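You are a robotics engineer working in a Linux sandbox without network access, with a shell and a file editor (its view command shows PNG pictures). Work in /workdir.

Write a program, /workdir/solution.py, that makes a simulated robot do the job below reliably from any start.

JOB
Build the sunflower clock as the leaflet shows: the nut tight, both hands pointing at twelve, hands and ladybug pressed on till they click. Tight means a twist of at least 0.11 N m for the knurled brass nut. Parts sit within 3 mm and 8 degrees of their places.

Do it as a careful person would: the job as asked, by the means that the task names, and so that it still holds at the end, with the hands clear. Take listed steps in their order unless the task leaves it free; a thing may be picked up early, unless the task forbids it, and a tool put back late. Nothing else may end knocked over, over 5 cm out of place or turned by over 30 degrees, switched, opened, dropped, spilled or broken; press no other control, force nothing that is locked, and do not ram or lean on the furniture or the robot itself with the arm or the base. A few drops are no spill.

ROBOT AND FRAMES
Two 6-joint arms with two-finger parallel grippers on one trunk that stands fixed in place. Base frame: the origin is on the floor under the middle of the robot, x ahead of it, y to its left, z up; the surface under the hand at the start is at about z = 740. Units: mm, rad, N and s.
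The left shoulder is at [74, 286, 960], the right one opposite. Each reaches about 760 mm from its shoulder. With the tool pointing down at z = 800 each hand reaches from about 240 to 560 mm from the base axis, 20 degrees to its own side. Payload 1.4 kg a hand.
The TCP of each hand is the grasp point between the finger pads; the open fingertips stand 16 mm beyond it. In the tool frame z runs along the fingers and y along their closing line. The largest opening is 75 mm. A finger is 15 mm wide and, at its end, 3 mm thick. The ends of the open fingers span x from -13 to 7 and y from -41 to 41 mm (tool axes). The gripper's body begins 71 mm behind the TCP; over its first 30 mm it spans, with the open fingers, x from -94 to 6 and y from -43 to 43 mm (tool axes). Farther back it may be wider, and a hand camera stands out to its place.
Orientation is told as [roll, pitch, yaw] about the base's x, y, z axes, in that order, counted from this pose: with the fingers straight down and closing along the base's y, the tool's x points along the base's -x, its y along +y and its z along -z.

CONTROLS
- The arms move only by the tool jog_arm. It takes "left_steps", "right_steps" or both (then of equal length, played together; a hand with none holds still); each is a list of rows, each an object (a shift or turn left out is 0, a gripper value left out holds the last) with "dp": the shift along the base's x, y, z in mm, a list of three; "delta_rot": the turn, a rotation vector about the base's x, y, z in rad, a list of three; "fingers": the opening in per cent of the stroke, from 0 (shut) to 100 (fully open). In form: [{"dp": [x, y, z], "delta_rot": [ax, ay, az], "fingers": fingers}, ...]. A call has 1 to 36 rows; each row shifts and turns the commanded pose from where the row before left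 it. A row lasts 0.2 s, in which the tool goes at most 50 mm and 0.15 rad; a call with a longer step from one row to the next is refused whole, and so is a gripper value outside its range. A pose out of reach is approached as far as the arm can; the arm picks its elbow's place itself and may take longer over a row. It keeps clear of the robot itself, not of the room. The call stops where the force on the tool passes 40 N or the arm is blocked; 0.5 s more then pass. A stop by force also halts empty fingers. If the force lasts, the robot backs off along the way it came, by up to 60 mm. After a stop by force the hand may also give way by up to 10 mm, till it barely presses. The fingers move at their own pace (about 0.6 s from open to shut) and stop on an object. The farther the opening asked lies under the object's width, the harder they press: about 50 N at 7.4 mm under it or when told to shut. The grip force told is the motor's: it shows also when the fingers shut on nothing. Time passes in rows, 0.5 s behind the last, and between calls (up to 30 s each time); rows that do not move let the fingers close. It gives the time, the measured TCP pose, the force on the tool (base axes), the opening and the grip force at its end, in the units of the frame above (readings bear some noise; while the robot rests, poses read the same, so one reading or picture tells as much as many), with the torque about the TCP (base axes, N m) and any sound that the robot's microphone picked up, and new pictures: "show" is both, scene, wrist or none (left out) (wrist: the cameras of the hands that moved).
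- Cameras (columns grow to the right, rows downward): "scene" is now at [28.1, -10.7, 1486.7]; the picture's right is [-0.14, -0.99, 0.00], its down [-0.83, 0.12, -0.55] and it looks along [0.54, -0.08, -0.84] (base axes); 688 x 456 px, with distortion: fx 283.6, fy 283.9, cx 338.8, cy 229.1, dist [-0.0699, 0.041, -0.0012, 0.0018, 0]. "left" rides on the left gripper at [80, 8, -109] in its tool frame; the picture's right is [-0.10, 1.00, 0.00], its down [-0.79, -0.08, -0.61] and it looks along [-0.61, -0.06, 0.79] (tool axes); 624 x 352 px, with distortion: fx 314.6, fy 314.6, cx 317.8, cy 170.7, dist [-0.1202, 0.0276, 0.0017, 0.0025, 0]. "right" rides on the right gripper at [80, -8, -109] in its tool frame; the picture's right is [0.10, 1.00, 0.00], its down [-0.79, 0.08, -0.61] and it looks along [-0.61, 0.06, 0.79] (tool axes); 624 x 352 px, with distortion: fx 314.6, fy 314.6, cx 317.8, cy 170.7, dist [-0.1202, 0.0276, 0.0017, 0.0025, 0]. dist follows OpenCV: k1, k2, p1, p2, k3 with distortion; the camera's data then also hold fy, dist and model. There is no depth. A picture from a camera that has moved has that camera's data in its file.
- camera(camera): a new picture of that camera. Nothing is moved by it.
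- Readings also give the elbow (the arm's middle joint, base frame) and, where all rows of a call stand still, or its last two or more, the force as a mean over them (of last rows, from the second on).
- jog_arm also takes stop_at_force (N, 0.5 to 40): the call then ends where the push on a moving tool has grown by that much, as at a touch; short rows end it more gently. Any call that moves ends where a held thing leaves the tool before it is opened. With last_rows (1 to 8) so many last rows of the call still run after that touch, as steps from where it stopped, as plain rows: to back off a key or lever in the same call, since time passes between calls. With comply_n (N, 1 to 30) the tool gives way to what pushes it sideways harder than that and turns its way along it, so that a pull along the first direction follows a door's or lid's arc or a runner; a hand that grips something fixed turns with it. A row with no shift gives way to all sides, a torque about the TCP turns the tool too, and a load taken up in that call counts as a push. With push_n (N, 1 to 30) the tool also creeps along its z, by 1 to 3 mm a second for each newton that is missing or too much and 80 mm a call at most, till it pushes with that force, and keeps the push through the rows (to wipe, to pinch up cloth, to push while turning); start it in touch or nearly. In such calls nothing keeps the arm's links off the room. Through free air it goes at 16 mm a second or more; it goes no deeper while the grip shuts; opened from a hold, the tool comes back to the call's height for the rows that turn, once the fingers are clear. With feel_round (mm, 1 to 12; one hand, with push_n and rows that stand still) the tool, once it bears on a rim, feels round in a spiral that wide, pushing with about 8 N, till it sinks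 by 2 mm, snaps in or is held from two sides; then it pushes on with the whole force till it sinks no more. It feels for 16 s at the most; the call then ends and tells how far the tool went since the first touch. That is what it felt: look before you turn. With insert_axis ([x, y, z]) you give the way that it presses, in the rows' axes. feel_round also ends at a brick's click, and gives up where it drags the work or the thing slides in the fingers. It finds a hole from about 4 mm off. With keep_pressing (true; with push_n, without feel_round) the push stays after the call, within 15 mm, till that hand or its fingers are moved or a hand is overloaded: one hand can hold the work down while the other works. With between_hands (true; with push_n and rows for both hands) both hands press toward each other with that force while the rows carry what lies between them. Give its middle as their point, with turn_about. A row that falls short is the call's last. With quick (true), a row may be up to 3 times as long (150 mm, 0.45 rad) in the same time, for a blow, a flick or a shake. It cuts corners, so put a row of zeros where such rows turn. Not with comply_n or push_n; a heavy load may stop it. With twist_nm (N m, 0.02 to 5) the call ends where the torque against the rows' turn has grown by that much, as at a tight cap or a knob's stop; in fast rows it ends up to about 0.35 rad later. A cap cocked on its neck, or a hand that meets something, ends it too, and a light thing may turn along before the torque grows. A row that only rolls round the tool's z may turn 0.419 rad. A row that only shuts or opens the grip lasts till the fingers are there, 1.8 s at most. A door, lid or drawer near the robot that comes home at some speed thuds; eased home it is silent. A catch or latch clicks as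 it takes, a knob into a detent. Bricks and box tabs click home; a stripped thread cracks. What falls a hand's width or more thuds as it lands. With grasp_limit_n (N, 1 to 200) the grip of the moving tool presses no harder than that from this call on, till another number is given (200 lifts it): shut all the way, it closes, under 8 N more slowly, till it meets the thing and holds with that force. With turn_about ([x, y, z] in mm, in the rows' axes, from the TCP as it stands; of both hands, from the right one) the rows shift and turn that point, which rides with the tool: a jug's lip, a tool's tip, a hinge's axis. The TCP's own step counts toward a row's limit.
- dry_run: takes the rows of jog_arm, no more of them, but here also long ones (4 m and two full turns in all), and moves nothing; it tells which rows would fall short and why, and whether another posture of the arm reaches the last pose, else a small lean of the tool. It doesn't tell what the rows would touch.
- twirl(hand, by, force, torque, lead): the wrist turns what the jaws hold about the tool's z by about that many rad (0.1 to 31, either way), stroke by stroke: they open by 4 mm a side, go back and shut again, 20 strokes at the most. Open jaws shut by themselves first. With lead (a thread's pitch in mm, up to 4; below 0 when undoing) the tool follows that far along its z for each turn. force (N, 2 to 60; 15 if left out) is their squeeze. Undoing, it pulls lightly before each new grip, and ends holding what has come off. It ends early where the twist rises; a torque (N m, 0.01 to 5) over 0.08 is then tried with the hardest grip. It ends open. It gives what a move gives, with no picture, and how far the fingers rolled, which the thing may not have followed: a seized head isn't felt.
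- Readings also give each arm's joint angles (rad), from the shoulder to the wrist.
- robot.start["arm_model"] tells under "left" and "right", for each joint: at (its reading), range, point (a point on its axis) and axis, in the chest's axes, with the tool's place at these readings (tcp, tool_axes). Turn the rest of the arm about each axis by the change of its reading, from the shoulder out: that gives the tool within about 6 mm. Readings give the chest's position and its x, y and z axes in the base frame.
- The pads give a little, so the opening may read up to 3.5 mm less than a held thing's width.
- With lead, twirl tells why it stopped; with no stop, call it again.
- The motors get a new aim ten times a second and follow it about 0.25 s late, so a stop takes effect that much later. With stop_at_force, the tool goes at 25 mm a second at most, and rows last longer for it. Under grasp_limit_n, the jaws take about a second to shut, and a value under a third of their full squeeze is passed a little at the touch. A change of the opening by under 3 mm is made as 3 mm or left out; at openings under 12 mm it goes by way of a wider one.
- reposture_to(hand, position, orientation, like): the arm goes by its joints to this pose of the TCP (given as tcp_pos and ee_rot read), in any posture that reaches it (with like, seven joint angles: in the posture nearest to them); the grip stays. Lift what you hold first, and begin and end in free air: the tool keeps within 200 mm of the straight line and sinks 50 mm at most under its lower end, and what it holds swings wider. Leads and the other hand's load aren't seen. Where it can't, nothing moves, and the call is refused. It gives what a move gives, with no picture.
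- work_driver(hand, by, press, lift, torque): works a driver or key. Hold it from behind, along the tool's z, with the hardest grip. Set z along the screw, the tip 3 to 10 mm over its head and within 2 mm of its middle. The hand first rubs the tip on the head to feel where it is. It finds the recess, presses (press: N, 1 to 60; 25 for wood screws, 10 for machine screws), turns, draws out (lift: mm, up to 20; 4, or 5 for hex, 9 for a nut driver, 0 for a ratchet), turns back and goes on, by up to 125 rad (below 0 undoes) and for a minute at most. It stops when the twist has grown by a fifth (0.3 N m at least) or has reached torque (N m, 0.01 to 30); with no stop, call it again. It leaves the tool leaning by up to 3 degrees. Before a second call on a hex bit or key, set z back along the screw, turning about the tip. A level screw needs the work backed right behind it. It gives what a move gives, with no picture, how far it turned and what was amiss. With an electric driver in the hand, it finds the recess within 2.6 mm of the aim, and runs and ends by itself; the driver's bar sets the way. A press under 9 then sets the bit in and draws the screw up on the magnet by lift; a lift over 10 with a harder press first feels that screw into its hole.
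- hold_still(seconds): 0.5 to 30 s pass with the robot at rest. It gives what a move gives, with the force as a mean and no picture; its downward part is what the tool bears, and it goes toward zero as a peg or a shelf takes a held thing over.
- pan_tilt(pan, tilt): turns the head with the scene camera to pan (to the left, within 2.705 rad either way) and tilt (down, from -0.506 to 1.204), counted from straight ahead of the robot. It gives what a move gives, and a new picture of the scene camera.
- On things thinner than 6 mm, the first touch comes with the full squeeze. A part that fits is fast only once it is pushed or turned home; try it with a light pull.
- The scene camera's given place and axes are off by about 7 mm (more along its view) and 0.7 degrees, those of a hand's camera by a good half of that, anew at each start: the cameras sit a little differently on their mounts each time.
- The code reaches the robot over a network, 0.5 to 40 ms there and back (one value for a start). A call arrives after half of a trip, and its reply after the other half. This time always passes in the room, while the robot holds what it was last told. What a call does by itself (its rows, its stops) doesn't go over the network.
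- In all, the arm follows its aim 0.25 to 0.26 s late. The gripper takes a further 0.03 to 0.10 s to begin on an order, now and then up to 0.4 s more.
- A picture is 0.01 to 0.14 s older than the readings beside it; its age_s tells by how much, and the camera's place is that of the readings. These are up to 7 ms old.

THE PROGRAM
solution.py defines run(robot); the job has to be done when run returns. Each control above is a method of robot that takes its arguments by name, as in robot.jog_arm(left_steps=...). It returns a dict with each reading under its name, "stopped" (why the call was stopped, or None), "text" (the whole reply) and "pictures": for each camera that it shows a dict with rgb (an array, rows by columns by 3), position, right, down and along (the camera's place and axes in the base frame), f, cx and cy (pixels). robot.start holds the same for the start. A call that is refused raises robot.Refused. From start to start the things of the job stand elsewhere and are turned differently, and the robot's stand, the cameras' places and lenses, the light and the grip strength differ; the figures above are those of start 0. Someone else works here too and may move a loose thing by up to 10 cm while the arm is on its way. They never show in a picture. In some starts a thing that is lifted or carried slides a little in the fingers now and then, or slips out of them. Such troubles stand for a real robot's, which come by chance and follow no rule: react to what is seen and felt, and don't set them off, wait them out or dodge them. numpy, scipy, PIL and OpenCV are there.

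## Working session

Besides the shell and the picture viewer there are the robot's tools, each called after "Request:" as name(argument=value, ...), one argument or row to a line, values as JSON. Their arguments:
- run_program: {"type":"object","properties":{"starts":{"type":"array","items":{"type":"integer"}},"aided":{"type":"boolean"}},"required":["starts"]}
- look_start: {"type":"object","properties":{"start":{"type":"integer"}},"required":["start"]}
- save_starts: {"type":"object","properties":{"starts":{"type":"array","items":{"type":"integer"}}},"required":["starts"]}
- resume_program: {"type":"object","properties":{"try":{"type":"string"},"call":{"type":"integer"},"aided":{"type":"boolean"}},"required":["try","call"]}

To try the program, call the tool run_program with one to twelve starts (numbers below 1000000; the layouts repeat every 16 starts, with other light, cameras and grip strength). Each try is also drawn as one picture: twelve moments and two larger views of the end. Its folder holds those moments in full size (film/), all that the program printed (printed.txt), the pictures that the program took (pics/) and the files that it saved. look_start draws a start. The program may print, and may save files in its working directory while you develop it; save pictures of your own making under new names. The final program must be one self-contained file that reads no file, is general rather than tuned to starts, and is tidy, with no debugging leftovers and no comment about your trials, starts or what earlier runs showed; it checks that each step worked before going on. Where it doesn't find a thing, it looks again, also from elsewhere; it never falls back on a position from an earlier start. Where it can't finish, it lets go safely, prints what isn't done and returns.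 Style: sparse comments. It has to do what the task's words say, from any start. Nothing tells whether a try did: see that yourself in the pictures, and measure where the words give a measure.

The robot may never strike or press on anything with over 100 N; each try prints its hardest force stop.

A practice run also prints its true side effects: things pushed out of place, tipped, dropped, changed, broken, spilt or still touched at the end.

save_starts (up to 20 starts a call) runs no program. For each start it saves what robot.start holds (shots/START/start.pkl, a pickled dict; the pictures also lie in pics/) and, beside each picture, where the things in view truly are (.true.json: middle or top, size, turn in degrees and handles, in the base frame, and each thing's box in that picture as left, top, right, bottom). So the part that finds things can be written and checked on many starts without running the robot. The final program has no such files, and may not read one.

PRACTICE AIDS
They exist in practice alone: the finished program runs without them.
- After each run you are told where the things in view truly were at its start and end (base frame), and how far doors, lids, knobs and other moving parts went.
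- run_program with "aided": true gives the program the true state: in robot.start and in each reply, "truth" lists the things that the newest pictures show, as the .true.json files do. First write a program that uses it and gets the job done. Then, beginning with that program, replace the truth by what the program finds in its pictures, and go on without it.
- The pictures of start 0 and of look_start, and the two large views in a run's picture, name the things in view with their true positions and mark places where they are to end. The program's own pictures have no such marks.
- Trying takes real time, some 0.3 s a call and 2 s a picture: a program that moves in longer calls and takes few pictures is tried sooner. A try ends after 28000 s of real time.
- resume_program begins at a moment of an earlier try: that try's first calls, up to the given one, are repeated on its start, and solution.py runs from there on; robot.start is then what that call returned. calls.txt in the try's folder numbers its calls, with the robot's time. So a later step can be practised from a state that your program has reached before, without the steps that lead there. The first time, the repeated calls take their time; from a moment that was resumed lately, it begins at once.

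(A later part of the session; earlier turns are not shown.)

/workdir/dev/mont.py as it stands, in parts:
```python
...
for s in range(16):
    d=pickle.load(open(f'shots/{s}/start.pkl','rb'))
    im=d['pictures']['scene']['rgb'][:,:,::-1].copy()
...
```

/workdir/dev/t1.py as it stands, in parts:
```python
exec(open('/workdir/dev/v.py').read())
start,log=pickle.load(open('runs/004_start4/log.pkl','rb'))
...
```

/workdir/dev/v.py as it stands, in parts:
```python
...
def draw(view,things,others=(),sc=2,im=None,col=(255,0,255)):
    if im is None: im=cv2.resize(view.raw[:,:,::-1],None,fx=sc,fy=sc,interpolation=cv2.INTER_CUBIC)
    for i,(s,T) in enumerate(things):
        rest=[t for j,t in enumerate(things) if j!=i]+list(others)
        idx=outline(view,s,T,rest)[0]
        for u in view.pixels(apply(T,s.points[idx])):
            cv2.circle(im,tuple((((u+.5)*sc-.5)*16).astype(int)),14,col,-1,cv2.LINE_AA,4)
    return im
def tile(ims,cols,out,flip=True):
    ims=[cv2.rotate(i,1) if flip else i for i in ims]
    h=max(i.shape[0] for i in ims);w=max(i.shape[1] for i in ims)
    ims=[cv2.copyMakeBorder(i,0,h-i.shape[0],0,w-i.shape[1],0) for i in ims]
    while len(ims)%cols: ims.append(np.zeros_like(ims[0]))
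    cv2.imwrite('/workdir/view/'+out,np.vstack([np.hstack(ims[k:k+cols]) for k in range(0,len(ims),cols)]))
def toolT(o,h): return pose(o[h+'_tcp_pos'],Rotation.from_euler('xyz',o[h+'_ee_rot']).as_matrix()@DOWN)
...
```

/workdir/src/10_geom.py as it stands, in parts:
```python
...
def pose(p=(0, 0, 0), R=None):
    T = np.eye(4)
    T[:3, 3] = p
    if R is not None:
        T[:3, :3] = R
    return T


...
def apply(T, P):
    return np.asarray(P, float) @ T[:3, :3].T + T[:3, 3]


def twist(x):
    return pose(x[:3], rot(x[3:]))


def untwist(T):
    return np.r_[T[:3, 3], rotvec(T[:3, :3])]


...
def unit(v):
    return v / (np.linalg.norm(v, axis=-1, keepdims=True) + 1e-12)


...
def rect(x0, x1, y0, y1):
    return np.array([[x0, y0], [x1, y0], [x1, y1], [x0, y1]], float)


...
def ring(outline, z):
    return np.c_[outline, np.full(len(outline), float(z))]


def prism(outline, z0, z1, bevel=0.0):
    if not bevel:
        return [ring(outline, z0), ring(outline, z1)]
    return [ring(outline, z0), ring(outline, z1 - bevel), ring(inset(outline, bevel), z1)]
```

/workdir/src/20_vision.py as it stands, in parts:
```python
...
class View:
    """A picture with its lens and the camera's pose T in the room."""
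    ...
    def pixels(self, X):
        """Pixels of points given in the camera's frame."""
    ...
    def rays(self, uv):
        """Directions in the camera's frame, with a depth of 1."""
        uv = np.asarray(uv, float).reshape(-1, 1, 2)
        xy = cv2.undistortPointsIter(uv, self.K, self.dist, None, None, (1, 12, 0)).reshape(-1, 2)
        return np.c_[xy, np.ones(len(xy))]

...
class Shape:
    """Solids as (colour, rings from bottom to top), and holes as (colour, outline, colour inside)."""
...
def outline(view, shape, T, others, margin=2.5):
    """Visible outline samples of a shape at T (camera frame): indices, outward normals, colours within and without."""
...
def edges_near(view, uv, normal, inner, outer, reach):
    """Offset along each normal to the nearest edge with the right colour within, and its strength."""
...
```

View /workdir/view/a.png

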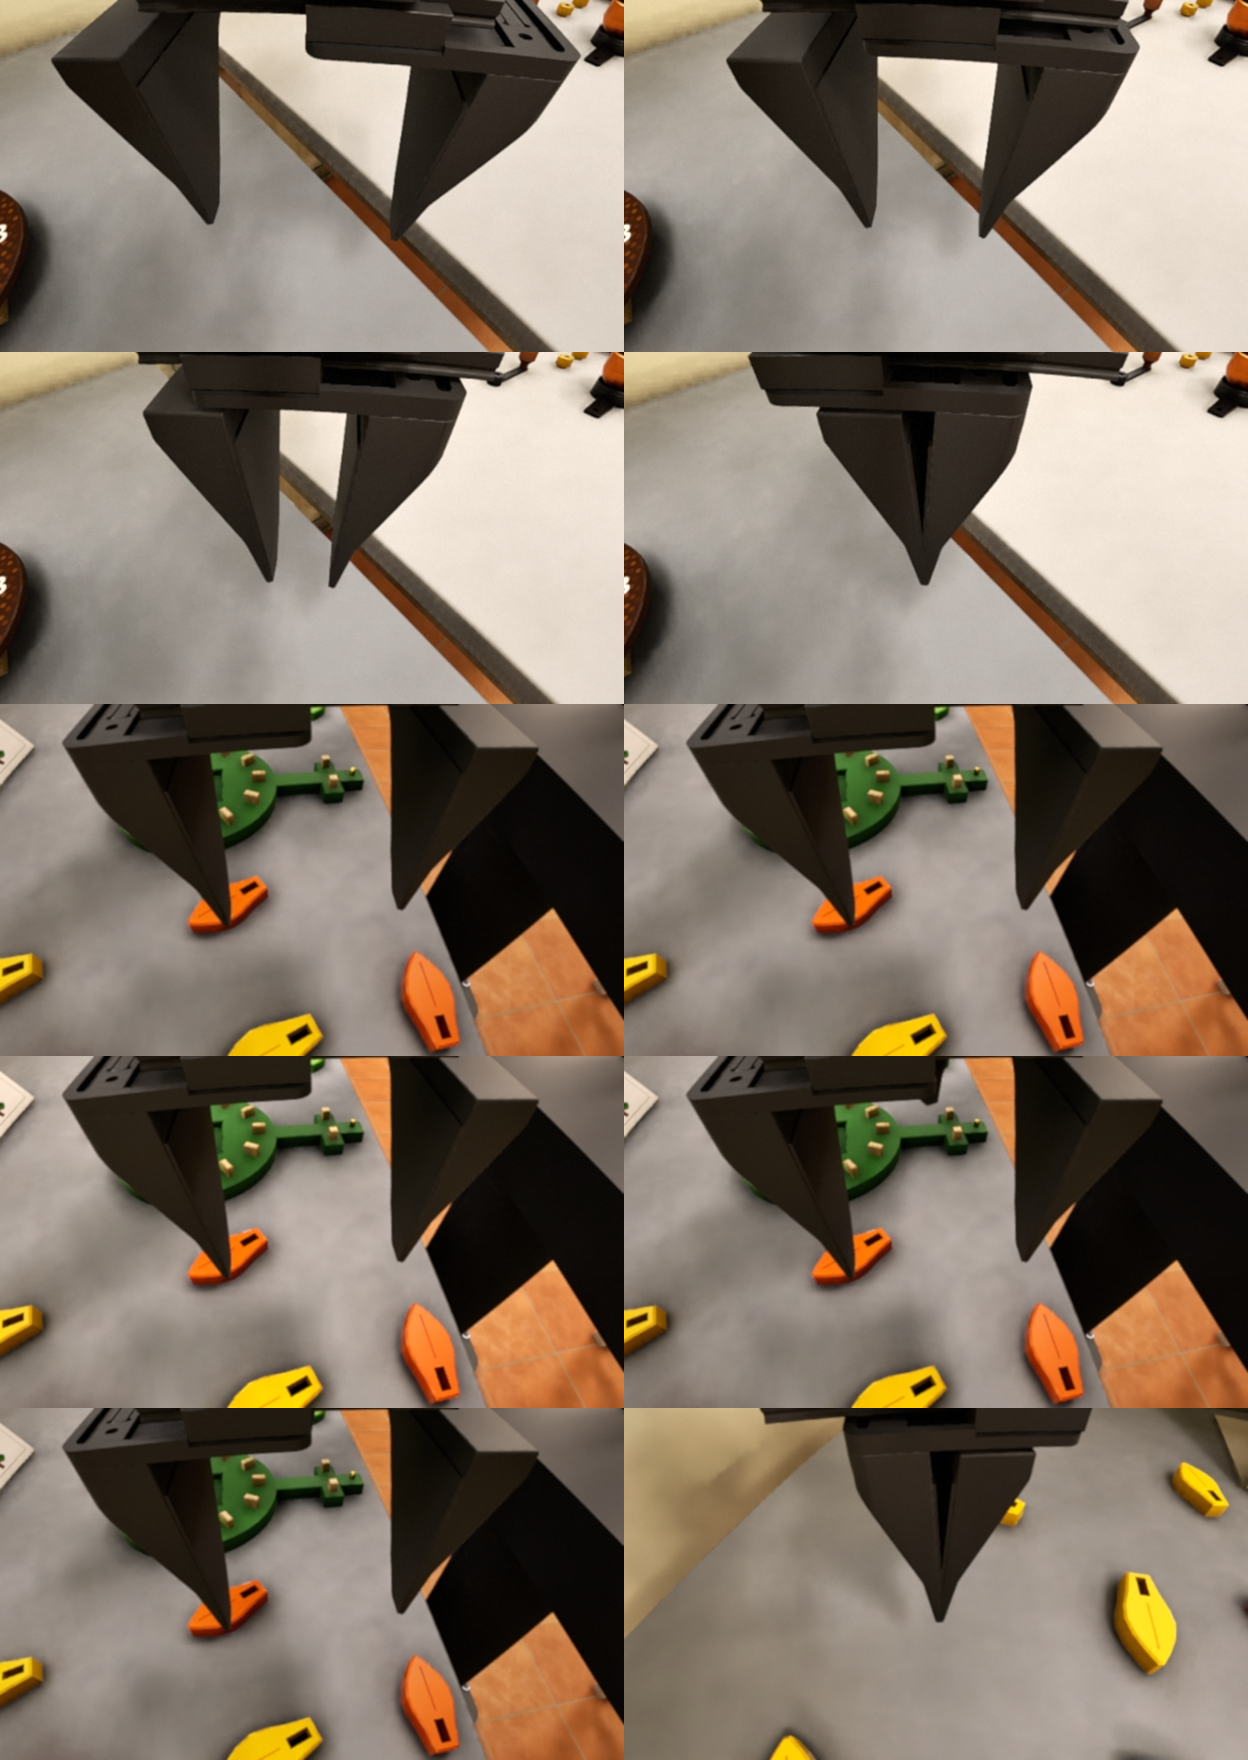

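View /workdir/view/b.png

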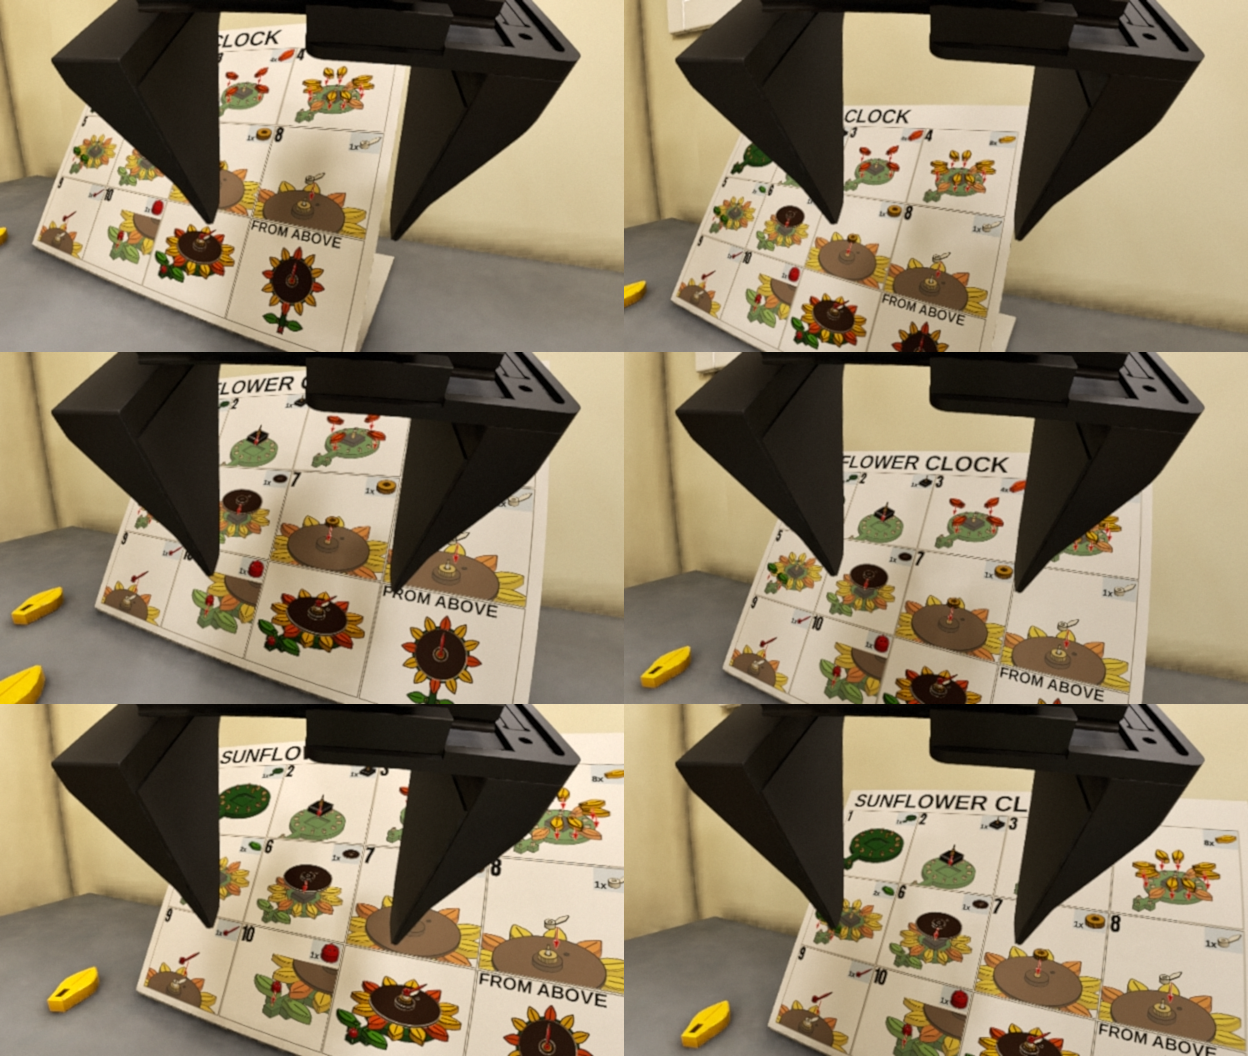

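```bash
cd /workdir; python3 - <<'E'
exec(open('dev/v.py').read())
start,log=pickle.load(open('runs/005_start4/log.pkl','rb'))
o=log[0][1]
for h in('left','right'):
    v=View(o['pictures'][h]);M=inv(toolT(o,h))@v.T;print(h);print(np.round(M,4).tolist())
def tri(obs):
    A=[];b=[]
    for (u,w),width,sg in obs:
        d=unit(M[:3,:3]@v.rays([623-u,351-w])[0]);c=M[:3,3]-[0,sg*width/2,0]
        d=d*[1,sg,1];c=c*[1,sg,1]
        Q=np.eye(3)-np.outer(d,d);A.append(Q);b.append(Q@c)
    return np.linalg.lstsq(np.vstack(A),np.concatenate(b),rcond=None)[0]
print('tip',tri([((210,224),74.9,1),((395,239),74.9,-1),((870-624,228),45.1,1),((984-624,237),45.1,-1)]))
print('knee outer',tri([((178,186),74.9,1),((432,205),74.9,-1)]))
print('corner',tri([((52,60),74.9,1),((727-624,61),45.1,1),((144,412-352),23.1,1),((817-624,413-352),0,1)]))
print('corner2',tri([((68,86),74.9,1),((552,105),74.9,-1),((738-624,87),45.1,1),((1112-624,105),45.1,-1),((155,440-352),23.1,1)]))
print('inner',tri([((120,60),74.9,1),((807-624,61),45.1,1),((222,413-352),23.1,1)]))
print('slider',tri([((306,52),74.9,1),((863-624,51),45.1,1),((185,402-352),23.1,1)]), 'sign wrong')
print('slider',tri([((306,52),74.9,-1),((863-624,51),45.1,-1),((185,402-352),23.1,-1)]))
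print('slider2',tri([((580,55),74.9,-1),((1138-624,47),45.1,-1),((466,392-352),23.1,-1)]))
for (u,w) in [(219,203),(219,100),(219,15),(213,222),(195,195),(130,78)]:
    d=M[:3,:3]@v.rays([623-u,351-w])[0];c=M[:3,3];print((u,w),c+d*(37.45-c[1])/d[1])
ims=[cv2.resize(log[i][1]['pictures']['right']['rgb'][:,:,::-1],None,fx=2.2,fy=2.2,interpolation=cv2.INTER_CUBIC) for i in(0,3)]
ims=[(255*(i/255.)**.55).astype(np.uint8) for i in ims]
tile(ims,1,'a.png')
E
```

```text
left
[[-0.0971, -0.7882, -0.6077, 80.291], [0.9953, -0.0762, -0.0601, 7.8243], [0.0011, -0.6108, 0.7918, -108.8898], [0.0, 0.0, 0.0, 1.0]]
right
[[0.0977, -0.7876, -0.6084, 79.2762], [0.9952, 0.0784, 0.0585, -7.2738], [0.0015, -0.6112, 0.7915, -109.0436], [0.0, 0.0, 0.0, 1.0]]
tip [17.99  1.07  5.8 ]
knee outer [ 14.44   9.7  -15.43]
corner [ 18.35  24.44 -70.5 ]
corner2 [ 21.8   20.93 -66.25]
inner [ 16.9   5.8 -69.8]
slider [ 138.45  -50.05 -143.4 ] sign wrong
slider [ 20.1  -35.51 -74.69]
slider2 [ 15.41  23.15 -77.7 ]
(219, 203) [ 7.75 37.45  5.14]
(219, 100) [-19.59  37.45 -29.23]
(219, 15) [-38.45  37.45 -55.63]
(213, 222) [17.47 37.45  4.99]
(195, 195) [ 20.46  37.45 -18.99]
(130, 78) [ 24.13  37.45 -69.67]
```

View /workdir/view/a.png

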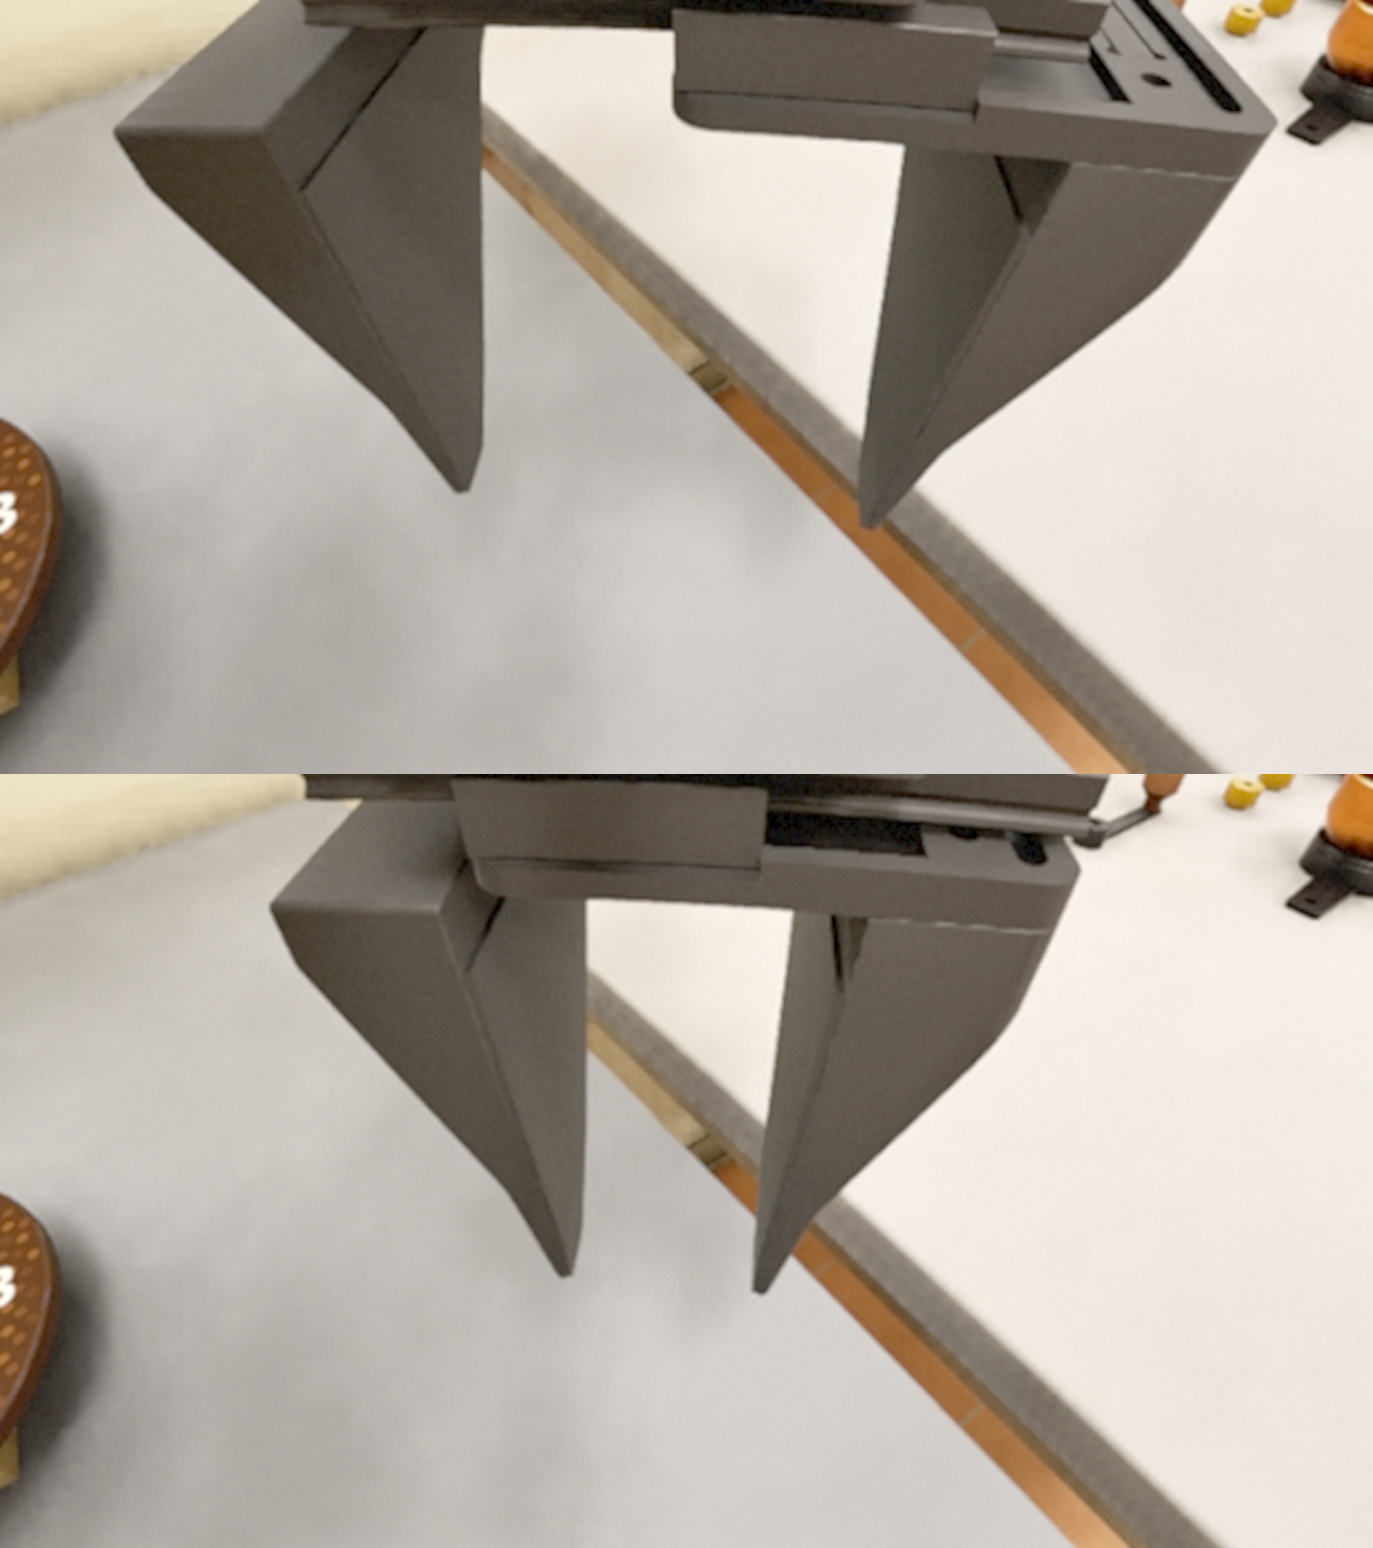

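```bash
cd /workdir; cat >> dev/v.py <<'E'
def bundle2(fn,p,free,views,Ts,group,keys,sig,reaches=(8,5,3,2,2),psig=3.0,step=2.0,others=None,freef=False):
    """fn(p,key)->solids. Ts: pose per group (camera frame)."""
    p=dict(p);p0=dict(p);Ts=[T.copy() for T in Ts];T0=[T.copy() for T in Ts]
    mk=lambda q,key:(lambda r:Shape(*r,step=step) if isinstance(r,tuple) else Shape(r,step=step))(fn(q,key))
    sig=np.array(sig,float);n=len(Ts);nf=len(free);N=nf+6*n+1
    for reach in reaches:
        SS={}
        for key in set(keys):
            S=mk(p,key);D=[]
            for k in free:
                q=dict(p);q[k]+=0.02;S2=mk(q,key);e=S.edge
                D.append((S2.a[e]+(S2.b-S2.a)[e]*S.t-S.points)/0.02)
            SS[key]=S,D
        rows=[]
        for m,(v,i,key) in enumerate(zip(views,group,keys)):
            S,D=SS[key];T=Ts[i]
            idx,nr,inn,out,w=outline(v,S,T,others[m] if others else [])
            if len(idx)<4: continue
            P=S.points[idx];uv=v.pixels(apply(T,P));off,st=edges_near(v,uv,nr,inn,out,reach)
            here=(uv*nr).sum(1);J=np.zeros((len(P),N))
            for j in range(nf): J[:,j]=((v.pixels(apply(T,P+.01*D[j][idx]))*nr).sum(1)-here)/.01
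            for j,d in enumerate(np.diag([1e-2]*3+[1e-4]*3)):
                J[:,nf+6*i+j]=((v.pixels(apply(T@twist(d),P))*nr).sum(1)-here)/d.sum()
            J[:,-1]=((uv-v.K[:2,2])*nr).sum(1)
            rows.append((J,off,w*st))
        J,r,w0=(np.concatenate(x) for x in zip(*rows))
        firm=np.r_[np.full(nf,1/psig**2),np.tile(1/sig**2,n),1 if freef else 1e16]
        cur=np.r_[[p[k]-p0[k] for k in free],np.concatenate([untwist(inv(a)@b) for a,b in zip(T0,Ts)]),0]
        x=np.zeros(N)
        for sc in np.maximum(.5,reach*np.array([.6,.4,.25,.2,.2])):
            m=r-J@x;w=w0/(1+(m/sc)**2)**2/max(1,sc)**2
            H=J.T@(J*w[:,None])+np.diag(firm)
            x=np.linalg.solve(H,J.T@(w*r)-firm*cur)
        for j,k in enumerate(free): p[k]+=x[j]
        Ts=[T@twist(x[nf+6*i:nf+6*i+6]) for i,T in enumerate(Ts)]
        for v in views: v.K[0,0]*=1+x[-1];v.K[1,1]*=1+x[-1]
    m=r-J@x;sd=np.sqrt(np.diag(np.linalg.inv(H)))
    print('inliers %.2f rms %.2f'%((w0*(abs(m)<1)).sum()/w0.sum(),np.sqrt(np.average(m[abs(m)<1]**2,weights=w0[abs(m)<1]))),'f',views[0].K[0,0],sd[-1]*314)
    print(', '.join('%s=%.2f(%.2f)'%(k,p[k],sd[j]) for j,k in enumerate(free)))
    return p,Ts,{k:mk(p,k) for k in set(keys)}
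def mount(h):
    s=1 if h=='left' else -1
    R=np.array([[-.097*s,-.788,-.608],[.9953,-.077*s,-.0595*s],[0,-.611,.7917]]);u,_,vt=np.linalg.svd(R)
    return pose([80,8*s,-109],u@vt)
DEG=np.array([1,1,1,57.3,57.3,57.3])
E
cat > dev/t3.py <<'E'
exec(open('/workdir/dev/v.py').read())
start,log=pickle.load(open('runs/005_start4/log.pkl','rb'))
def hand(p,w):
    out=[]
    for sg in(1,-1):
        rs=[]
        for k in '3210':
            q=np.array([[p['r'+k],p['i'+k]],[p['f'+k],p['i'+k]],[p['f'+k],p['t'+k]],[p['r'+k]*.3+p['f'+k]*.7,p['t'+k]*.7+.3*p['i'+k]]])+[0,w/2]
            if sg<0: q=q[::-1]*[1,-1]
            rs.append(ring(q,p['z'+k]))
        out.append(('black',rs))
    return out
p=dict(z0=16,r0=-2,f0=7,t0=2,i0=0, z1=-4,r1=-18,f1=7,t1=8,i1=0, z2=-30,r2=-38,f2=7.5,t2=17,i2=0, z3=-48,r3=-52,f3=8,t3=23,i3=0)
TOP=Shape([('black',prism(rect(-100,20,-90,90),-100,-43))])
views=[];group=[];keys=[];Ts=[];names=[]
for h in('right','left'):
    for t,o in log[:6]:
        views.append(View(o['pictures'][h]));group.append(len(Ts));keys.append(o[h+'_width'])
    Ts.append(inv(mount(h)));names.append((4,h))
for s in range(16):
    d=pickle.load(open(f'shots/{s}/start.pkl','rb'))
    for h in('right','left'):
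        views.append(View(d['pictures'][h]));group.append(len(Ts));keys.append(74.9);Ts.append(inv(mount(h)));names.append((s,h))
S=Shape(hand(p,74.9))
for i in range(len(Ts)):
    v=views[group.index(i)]
    f=fit(v,[(S,np.eye(4))],Ts[i],[8,5,8,.01,.01,.01],[(TOP,Ts[i])],reaches=(25,25,15,10,8,5,3))
    Ts[i]=f.T
for it in range(3):
    oth=[[(TOP,Ts[g])] for g in group]
    p,Ts,SS=bundle2(hand,p,[k for k in p if k not in('z0','z2','z3','i0','f0')],views,Ts,group,keys,[8,8,8,.01,.01,.01],others=oth,reaches=(6,4,3,2))
    E=np.array([untwist(inv(mount(n[1]))@inv(T))*DEG for n,T in zip(names,Ts)])
for n,e in zip(names,E): print(n,e)
print(E.mean(0),E.std(0))
tile([draw(views[i],[(SS[keys[i]],Ts[group[i]])],oth[i],sc=1) for i in (0,3,5,8,12,13,20,25)],2,'a.png')
pickle.dump(p,open('dev/hand.pkl','wb'))
E
python3 dev/t3.py
```

```text
inliers 0.98 rms 0.21 f 314.60000000001133 3.1399999999979663e-06
r0=-4.27(0.24), t0=2.69(0.09), z1=-10.28(0.42), r1=-27.24(0.86), f1=6.74(0.25), t1=7.54(0.15), i1=0.21(0.15), r2=-38.00(3.00), f2=6.77(0.30), t2=15.64(0.31), i2=1.91(0.42), r3=-52.00(3.00), f3=7.39(1.85), t3=22.78(1.95), i3=0.10(2.96)
inliers 0.98 rms 0.19 f 314.6000000000105 3.139999999997979e-06
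r0=-4.11(0.25), t0=2.68(0.08), z1=-10.62(0.42), r1=-29.17(0.93), f1=6.84(0.25), t1=7.53(0.15), i1=0.41(0.15), r2=-38.00(3.00), f2=6.86(0.32), t2=15.54(0.34), i2=1.91(3.00), r3=-52.00(3.00), f3=7.47(2.52), t3=22.80(2.52), i3=0.10(3.00)
inliers 0.98 rms 0.19 f 314.6000000000099 3.13999999999798e-06
r0=-4.10(0.25), t0=2.68(0.08), z1=-10.68(0.43), r1=-29.48(0.94), f1=6.85(0.25), t1=7.54(0.16), i1=0.45(0.15), r2=-38.00(3.00), f2=6.86(0.33), t2=15.55(0.36), i2=1.91(3.00), r3=-52.00(3.00), f3=7.54(2.53), t3=22.82(2.53), i3=0.10(3.00)
(4, 'right') [-2.14  2.65 14.11 -0.29  0.37  0.01]
(4, 'left') [ 2.44 -4.78  6.72 -0.39  0.43  0.33]
(0, 'right') [ 5.52 -3.65  3.47  0.05  0.09 -0.22]
(0, 'left') [-1.92 -0.15 -2.36  0.13 -0.24  0.1 ]
(1, 'right') [-0.74 -2.26  2.74 -0.4   0.15  0.1 ]
(1, 'left') [ -1.21   4.27 -10.59   0.51   0.34   1.21]
(2, 'right') [-2.2  -0.6   3.42  0.    0.21 -0.18]
(2, 'left') [ 1.94  0.9   6.97  0.14  0.08 -0.16]
(3, 'right') [-4.17 -2.63  3.78 -0.61  0.23  0.21]
(3, 'left') [ 0.15 -2.46 -2.68 -0.34  0.3   0.08]
(4, 'right') [-2.04  2.87 14.12 -0.2   0.34  0.02]
(4, 'left') [ 2.82 -4.56  6.62 -0.31  0.28  0.42]
(5, 'right') [-0.09 -1.67  6.64 -0.61  0.28 -0.09]
(5, 'left') [ 6.35 -0.79  4.11  0.37 -0.01 -0.19]
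(6, 'right') [2.41 2.16 2.37 0.46 0.14 0.17]
(6, 'left') [-2.44  1.95  3.77  0.06  0.13  0.08]
(7, 'right') [ 0.6   3.27  5.78 -0.08  0.36  0.79]
(7, 'left') [-1.89 -3.08 -2.14  0.16  0.15  0.03]
(8, 'right') [ 2.64 -0.3   0.74  0.09  0.29  0.38]
(8, 'left') [ 2.3   2.55  3.46  0.06 -0.05  0.04]
(9, 'right') [-3.19 -1.87 -1.22 -0.32  0.17  0.11]
(9, 'left') [-2.88 -4.09 -2.13  0.   -0.26 -0.31]
(10, 'right') [-0.8  -1.47 -7.08  0.02  0.3   0.01]
(10, 'left') [-0.46 -1.89 -2.71  0.3  -0.14 -0.12]
(11, 'right') [-1.18 -2.33 -1.77  0.3   0.34  0.36]
(11, 'left') [-1.58 -2.21  4.56 -0.02 -0.05  0.56]
(12, 'right') [ 2.   -1.18 -2.65 -0.24  0.06 -0.26]
(12, 'left') [0.77 0.22 1.72 0.32 0.14 0.07]
(13, 'right') [-1.85  1.38  0.67  0.52  0.13  0.32]
(13, 'left') [-1.58 -1.15  5.46  0.15  0.42  0.04]
(14, 'right') [ 3.37  0.87 -7.34 -0.11 -0.08 -0.2 ]
(14, 'left') [ 1.01 -1.31 -3.46 -0.14 -0.    0.15]
(15, 'right') [ 0.6  -3.7  -9.4  -0.01  0.05  0.27]
(15, 'left') [-1.43 -2.03  3.17  0.33 -0.13 -0.3 ]
[ 0.03 -0.8   1.44 -0.    0.14  0.11] [2.44 2.35 5.58 0.29 0.18 0.31]
```

View /workdir/view/a.png

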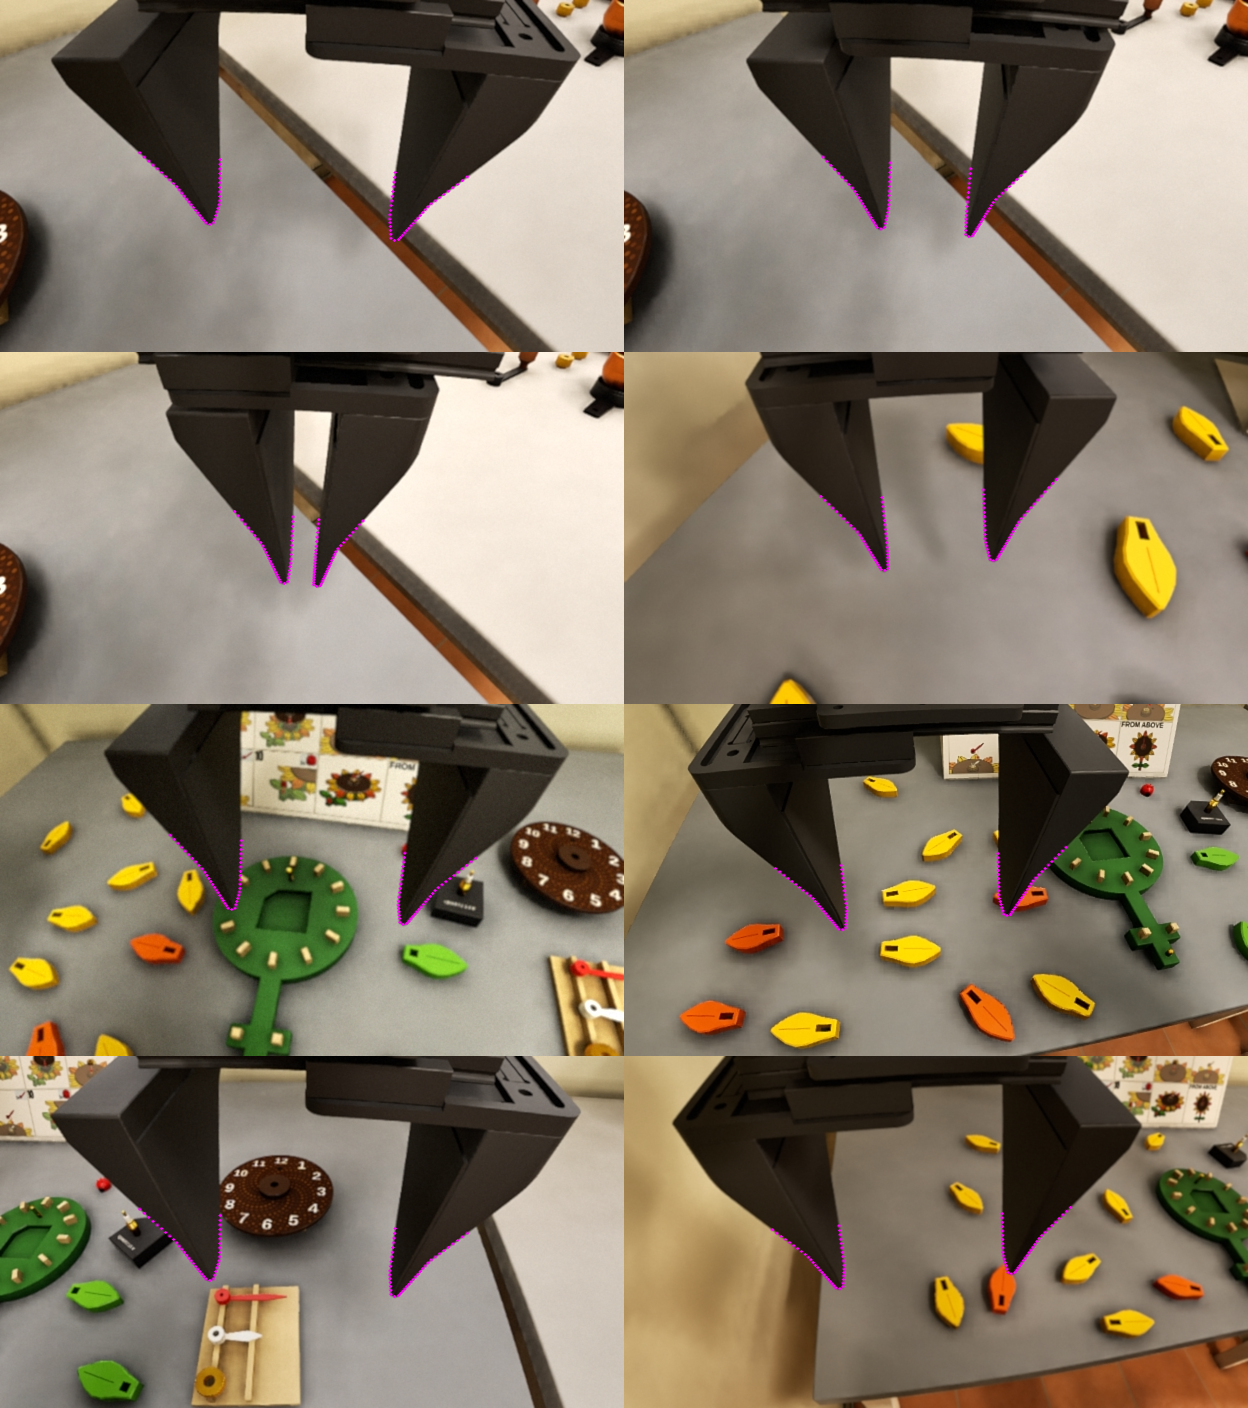

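```bash
cd /workdir; cat > dev/t3.py <<'E'
exec(open('/workdir/dev/v.py').read())
start,log=pickle.load(open('runs/005_start4/log.pkl','rb'))
o=log[0][1];v=View(o['pictures']['right']);M=mount('right')@twist(np.array([-2.14,2.65,14.11,-0.29,0.37,0.01])/DEG)
def tri(obs):
    A=[];b=[]
    for (u,w),width,sg in obs:
        d=unit(M[:3,:3]@v.rays([623-u,351-w])[0]);c=M[:3,3]-[0,sg*width/2,0]
        d=d*[1,sg,1];c=c*[1,sg,1]
        Q=np.eye(3)-np.outer(d,d);A.append(Q);b.append(Q@c)
    return np.linalg.lstsq(np.vstack(A),np.concatenate(b),rcond=None)[0]
s=lambda a,b:(a/2.2,b/2.2)
t=lambda a,b:(a/2.2,b/2.2-352)
for n,a,b,sg in [('A corner',(114,132),(270,908),1),('A knee',(150,188),(298,965),1),('A inner',(262,133),(440,910),1),('B slider',(676,115),(480,885),-1),('B corner',(1278,122),(1081,870),-1),('B c2',(1240,180),(1050,932),-1),('B knee',(1165,282),(1003,1035),-1),('B sl2',(672,10),(452,783),-1)]:
    print(n,tri([(s(*a),74.9,sg),(t(*b),33.9,sg)]))
for (u,w) in [(219,203),(219,150),(219,100),(219,50),(219,15)]:
    d=M[:3,:3]@v.rays([623-u,351-w])[0];c=M[:3,3];print((u,w),c+d*(37.45-c[1])/d[1])
for (u,w) in [(139,10),(305,13),(500,20)]:
    d=M[:3,:3]@v.rays([623-u,351-w])[0];c=M[:3,3];print((u,w),c+d*(-71-c[2])/d[2])
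E
python3 dev/t3.py
```

```text
A corner [  6.48  25.   -60.37]
A knee [  6.78  24.66 -52.87]
A inner [  7.74   4.43 -61.19]
B slider [  4.74 -34.6  -62.61]
B corner [  4.98  24.87 -67.99]
B c2 [  6.72  23.6  -62.19]
B knee [  4.66  24.63 -46.63]
B sl2 [  5.38 -34.87 -73.42]
(219, 203) [-3.91 37.45 16.01]
(219, 150) [-19.01  37.45  -2.24]
(219, 100) [-31.92  37.45 -18.76]
(219, 50) [-43.72  37.45 -34.72]
(219, 15) [-51.41  37.45 -45.61]
(139, 10) [  2.8   34.96 -71.  ]
(305, 13) [  3.41  -2.28 -71.  ]
(500, 20) [ -0.56 -44.26 -71.  ]
```

```bash
cd /workdir; cat > dev/t3.py <<'E'
exec(open('/workdir/dev/v.py').read())
start,log=pickle.load(open('runs/005_start4/log.pkl','rb'))
def hand(p,key):
    w,side=key
    out=[]
    for sg in(side,-side):
        rs=[]
        for k in ('a210' if sg==side else 'b210'):
            rs.append((p['z'+k],p['r'+k],p['f'+k],p['t'+k]))
        top=rs[0]
        rs=[(p['zA'],p['rA'],p['fa'],p['tA']) if sg==side else (p['zB'],p['rA'],p['fb'],p['tB'])]+rs
        R=[]
        for z,r,f,t in rs:
            q=rect(r,f,w/2,w/2+t)
            R.append(ring(q if sg>0 else q[::-1]*[1,-1],z))
        out.append(('black',R[:4]));out.append(('black',R[3:]))
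    q=rect(-94,p['fs'],w/2-p['s0'],w/2+p['s1'])
    out.append(('black',prism(q if side<0 else q[::-1]*[1,-1],-74,p['zs'])))
    q=rect(-94,-20,w/2-p['s0'],w/2+p['s1'])
    out.append(('black',prism(q if side>0 else q[::-1]*[1,-1],-74,p['zs'])))
    out.append(('black',prism(rect(-94,p['fB'],-p['w'],p['w']),-100,p['zT'])))
    return out
p=dict(z0=16,r0=-4,f0=7,t0=2.7, z1=-10.6,r1=-25.5,f1=7,t1=7.5, z2=-30,r2=-40.3,f2=7,t2=15.5, za=-53,ra=-56.5,fa=6.7,ta=24.7, zb=-47,rb=-52.3,fb=6,tb=24.6,zA=-61,rA=-62,tA=25,zB=-68,tB=25,fs=5,s0=34.7,s1=23,zs=-62,fB=3.5,w=38,zT=-71)
views=[];group=[];keys=[];Ts=[];names=[]
side={'right':1,'left':-1}
for h in('right','left'):
    for t,o in log[:6]:
        views.append(View(o['pictures'][h]));group.append(len(Ts));keys.append((o[h+'_width'],side[h]))
    Ts.append(inv(mount(h)));names.append((4,h))
for s in range(16):
    d=pickle.load(open(f'shots/{s}/start.pkl','rb'))
    for h in('right','left'):
        views.append(View(d['pictures'][h]));group.append(len(Ts));keys.append((74.9,side[h]));Ts.append(inv(mount(h)));names.append((s,h))
for i in range(len(Ts)):
    v=views[group.index(i)];S=Shape(hand(p,keys[group.index(i)]))
    f=fit(v,[(S,np.eye(4))],Ts[i],[6,4,6,.005,.005,.005],[],reaches=(30,25,15,10,8,5,3))
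    Ts[i]=f.T
for it in range(3):
    p,Ts,SS=bundle2(hand,p,[k for k in p if k not in('z0','z2','f0','s1','rA','ra','rb')],views,Ts,group,keys,[8,8,8,.01,.01,.01],reaches=(6,4,3,2),psig=2)
    E=np.array([untwist(inv(mount(n[1]))@inv(T))*DEG for n,T in zip(names,Ts)])
for n,e in zip(names,E): print(n,e)
print(E.mean(0),E.std(0))
tile([draw(views[i],[(SS[keys[i]],Ts[group[i]])],[],sc=1) for i in (0,3,5,8,12,13,20,25)],2,'a.png')
pickle.dump(p,open('dev/hand.pkl','wb'))
E
python3 dev/t3.py
```

```text
inliers 0.92 rms 0.33 f 314.60000000002367 3.139999999993586e-06
r0=-5.04(0.22), t0=2.68(0.08), z1=-9.59(0.26), r1=-24.49(0.21), f1=6.74(0.19), t1=7.26(0.14), r2=-36.91(0.24), f2=7.48(0.21), t2=14.78(0.22), za=-53.04(0.27), fa=7.26(0.28), ta=24.68(0.25), zb=-47.62(0.27), fb=5.11(0.24), tb=24.47(0.15), zA=-61.08(0.19), tA=24.65(0.24), zB=-68.38(0.19), tB=24.54(0.16), fs=5.61(0.31), s0=34.91(0.10), zs=-61.80(0.20), fB=-0.14(0.70), w=36.89(0.48), zT=-69.31(0.34)
inliers 0.92 rms 0.33 f 314.6000000000427 3.139999999993568e-06
r0=-4.98(0.22), t0=2.69(0.08), z1=-9.07(0.28), r1=-24.16(0.22), f1=6.58(0.20), t1=7.27(0.14), r2=-36.72(0.24), f2=7.65(0.22), t2=14.57(0.23), za=-53.08(0.27), fa=7.37(0.28), ta=24.60(0.25), zb=-47.62(0.27), fb=5.02(0.24), tb=24.52(0.16), zA=-61.13(0.19), tA=24.57(0.24), zB=-68.39(0.19), tB=24.60(0.16), fs=5.60(0.30), s0=34.88(0.10), zs=-61.81(0.19), fB=-0.72(0.67), w=37.31(0.47), zT=-69.05(0.33)
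inliers 0.92 rms 0.34 f 314.60000000006096 3.139999999993594e-06
r0=-4.94(0.23), t0=2.70(0.09), z1=-8.49(0.28), r1=-23.75(0.22), f1=6.44(0.20), t1=7.22(0.15), r2=-36.75(0.24), f2=7.75(0.22), t2=14.43(0.23), za=-53.17(0.27), fa=7.47(0.28), ta=24.49(0.25), zb=-47.60(0.27), fb=4.94(0.25), tb=24.55(0.16), zA=-61.21(0.19), tA=24.45(0.24), zB=-68.38(0.19), tB=24.63(0.16), fs=5.60(0.31), s0=34.84(0.10), zs=-61.83(0.20), fB=-0.91(0.67), w=37.49(0.47), zT=-68.98(0.33)
(4, 'right') [-2.39  2.84 14.18 -0.24  0.49 -0.16]
(4, 'left') [ 2.91 -4.52  6.63 -0.34  0.23  0.45]
(0, 'right') [ 4.57 -3.5   3.34  0.07  0.44 -0.46]
(0, 'left') [-1.05 -0.01 -1.98  0.23 -0.57  0.28]
(1, 'right') [-1.52 -2.18  3.11 -0.33  0.48 -0.1 ]
(1, 'left') [-2.35 -0.06 -0.74 -0.13 -0.   -0.6 ]
(2, 'right') [-3.15 -0.47  3.97  0.11  0.58 -0.45]
(2, 'left') [ 2.77  0.88  7.51  0.18 -0.3   0.01]
(3, 'right') [-4.2  -2.64  3.69 -0.71  0.25  0.06]
(3, 'left') [ 0.76 -2.35 -2.57 -0.31  0.06  0.2 ]
(4, 'right') [-2.4   2.78 14.18 -0.29  0.5  -0.18]
(4, 'left') [ 3.12 -4.76  6.69 -0.46  0.15  0.54]
(5, 'right') [-0.95 -1.7   6.84 -0.63  0.63 -0.33]
(5, 'left') [ 6.75 -0.81  4.28  0.35 -0.2  -0.05]
(6, 'right') [ 1.    2.4   2.66  0.62  0.67 -0.13]
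(6, 'left') [-2.21  2.08  3.52  0.04  0.05  0.19]
(7, 'right') [ 0.07  1.35 10.17 -0.3   0.21 -0.21]
(7, 'left') [-1.69 -2.89 -1.6   0.3   0.05  0.07]
(8, 'right') [2.66 0.08 0.42 0.17 0.29 0.26]
(8, 'left') [ 3.05  2.4   3.73 -0.05 -0.36  0.27]
(9, 'right') [-3.8  -1.77 -0.92 -0.26  0.41 -0.09]
(9, 'left') [-2.28 -4.16 -1.68  0.   -0.48 -0.17]
(10, 'right') [-1.55 -1.21 -6.92  0.11  0.58 -0.21]
(10, 'left') [ 0.51 -1.9  -2.34  0.28 -0.52  0.05]
(11, 'right') [-1.95 -2.17 -1.72  0.32  0.63  0.14]
(11, 'left') [-1.01 -2.31  4.85 -0.07 -0.29  0.68]
(12, 'right') [ 0.28 -1.02 -2.05 -0.08  0.69 -0.6 ]
(12, 'left') [ 1.18  0.24  1.7   0.29 -0.04  0.19]
(13, 'right') [-2.37  1.48  0.82  0.55  0.35  0.14]
(13, 'left') [-0.98 -1.2   5.55  0.11  0.19  0.21]
(14, 'right') [ 2.38  1.79 -8.23  0.17  0.39 -0.2 ]
(14, 'left') [ 1.36 -1.31 -3.13 -0.13 -0.15  0.27]
(15, 'right') [ 0.58 -3.42 -9.43  0.07  0.06  0.19]
(15, 'left') [-1.11 -1.85  3.35  0.4  -0.26 -0.17]
[-0.09 -0.88  2.    0.    0.15  0.  ] [2.49 2.12 5.36 0.31 0.37 0.3 ]
```

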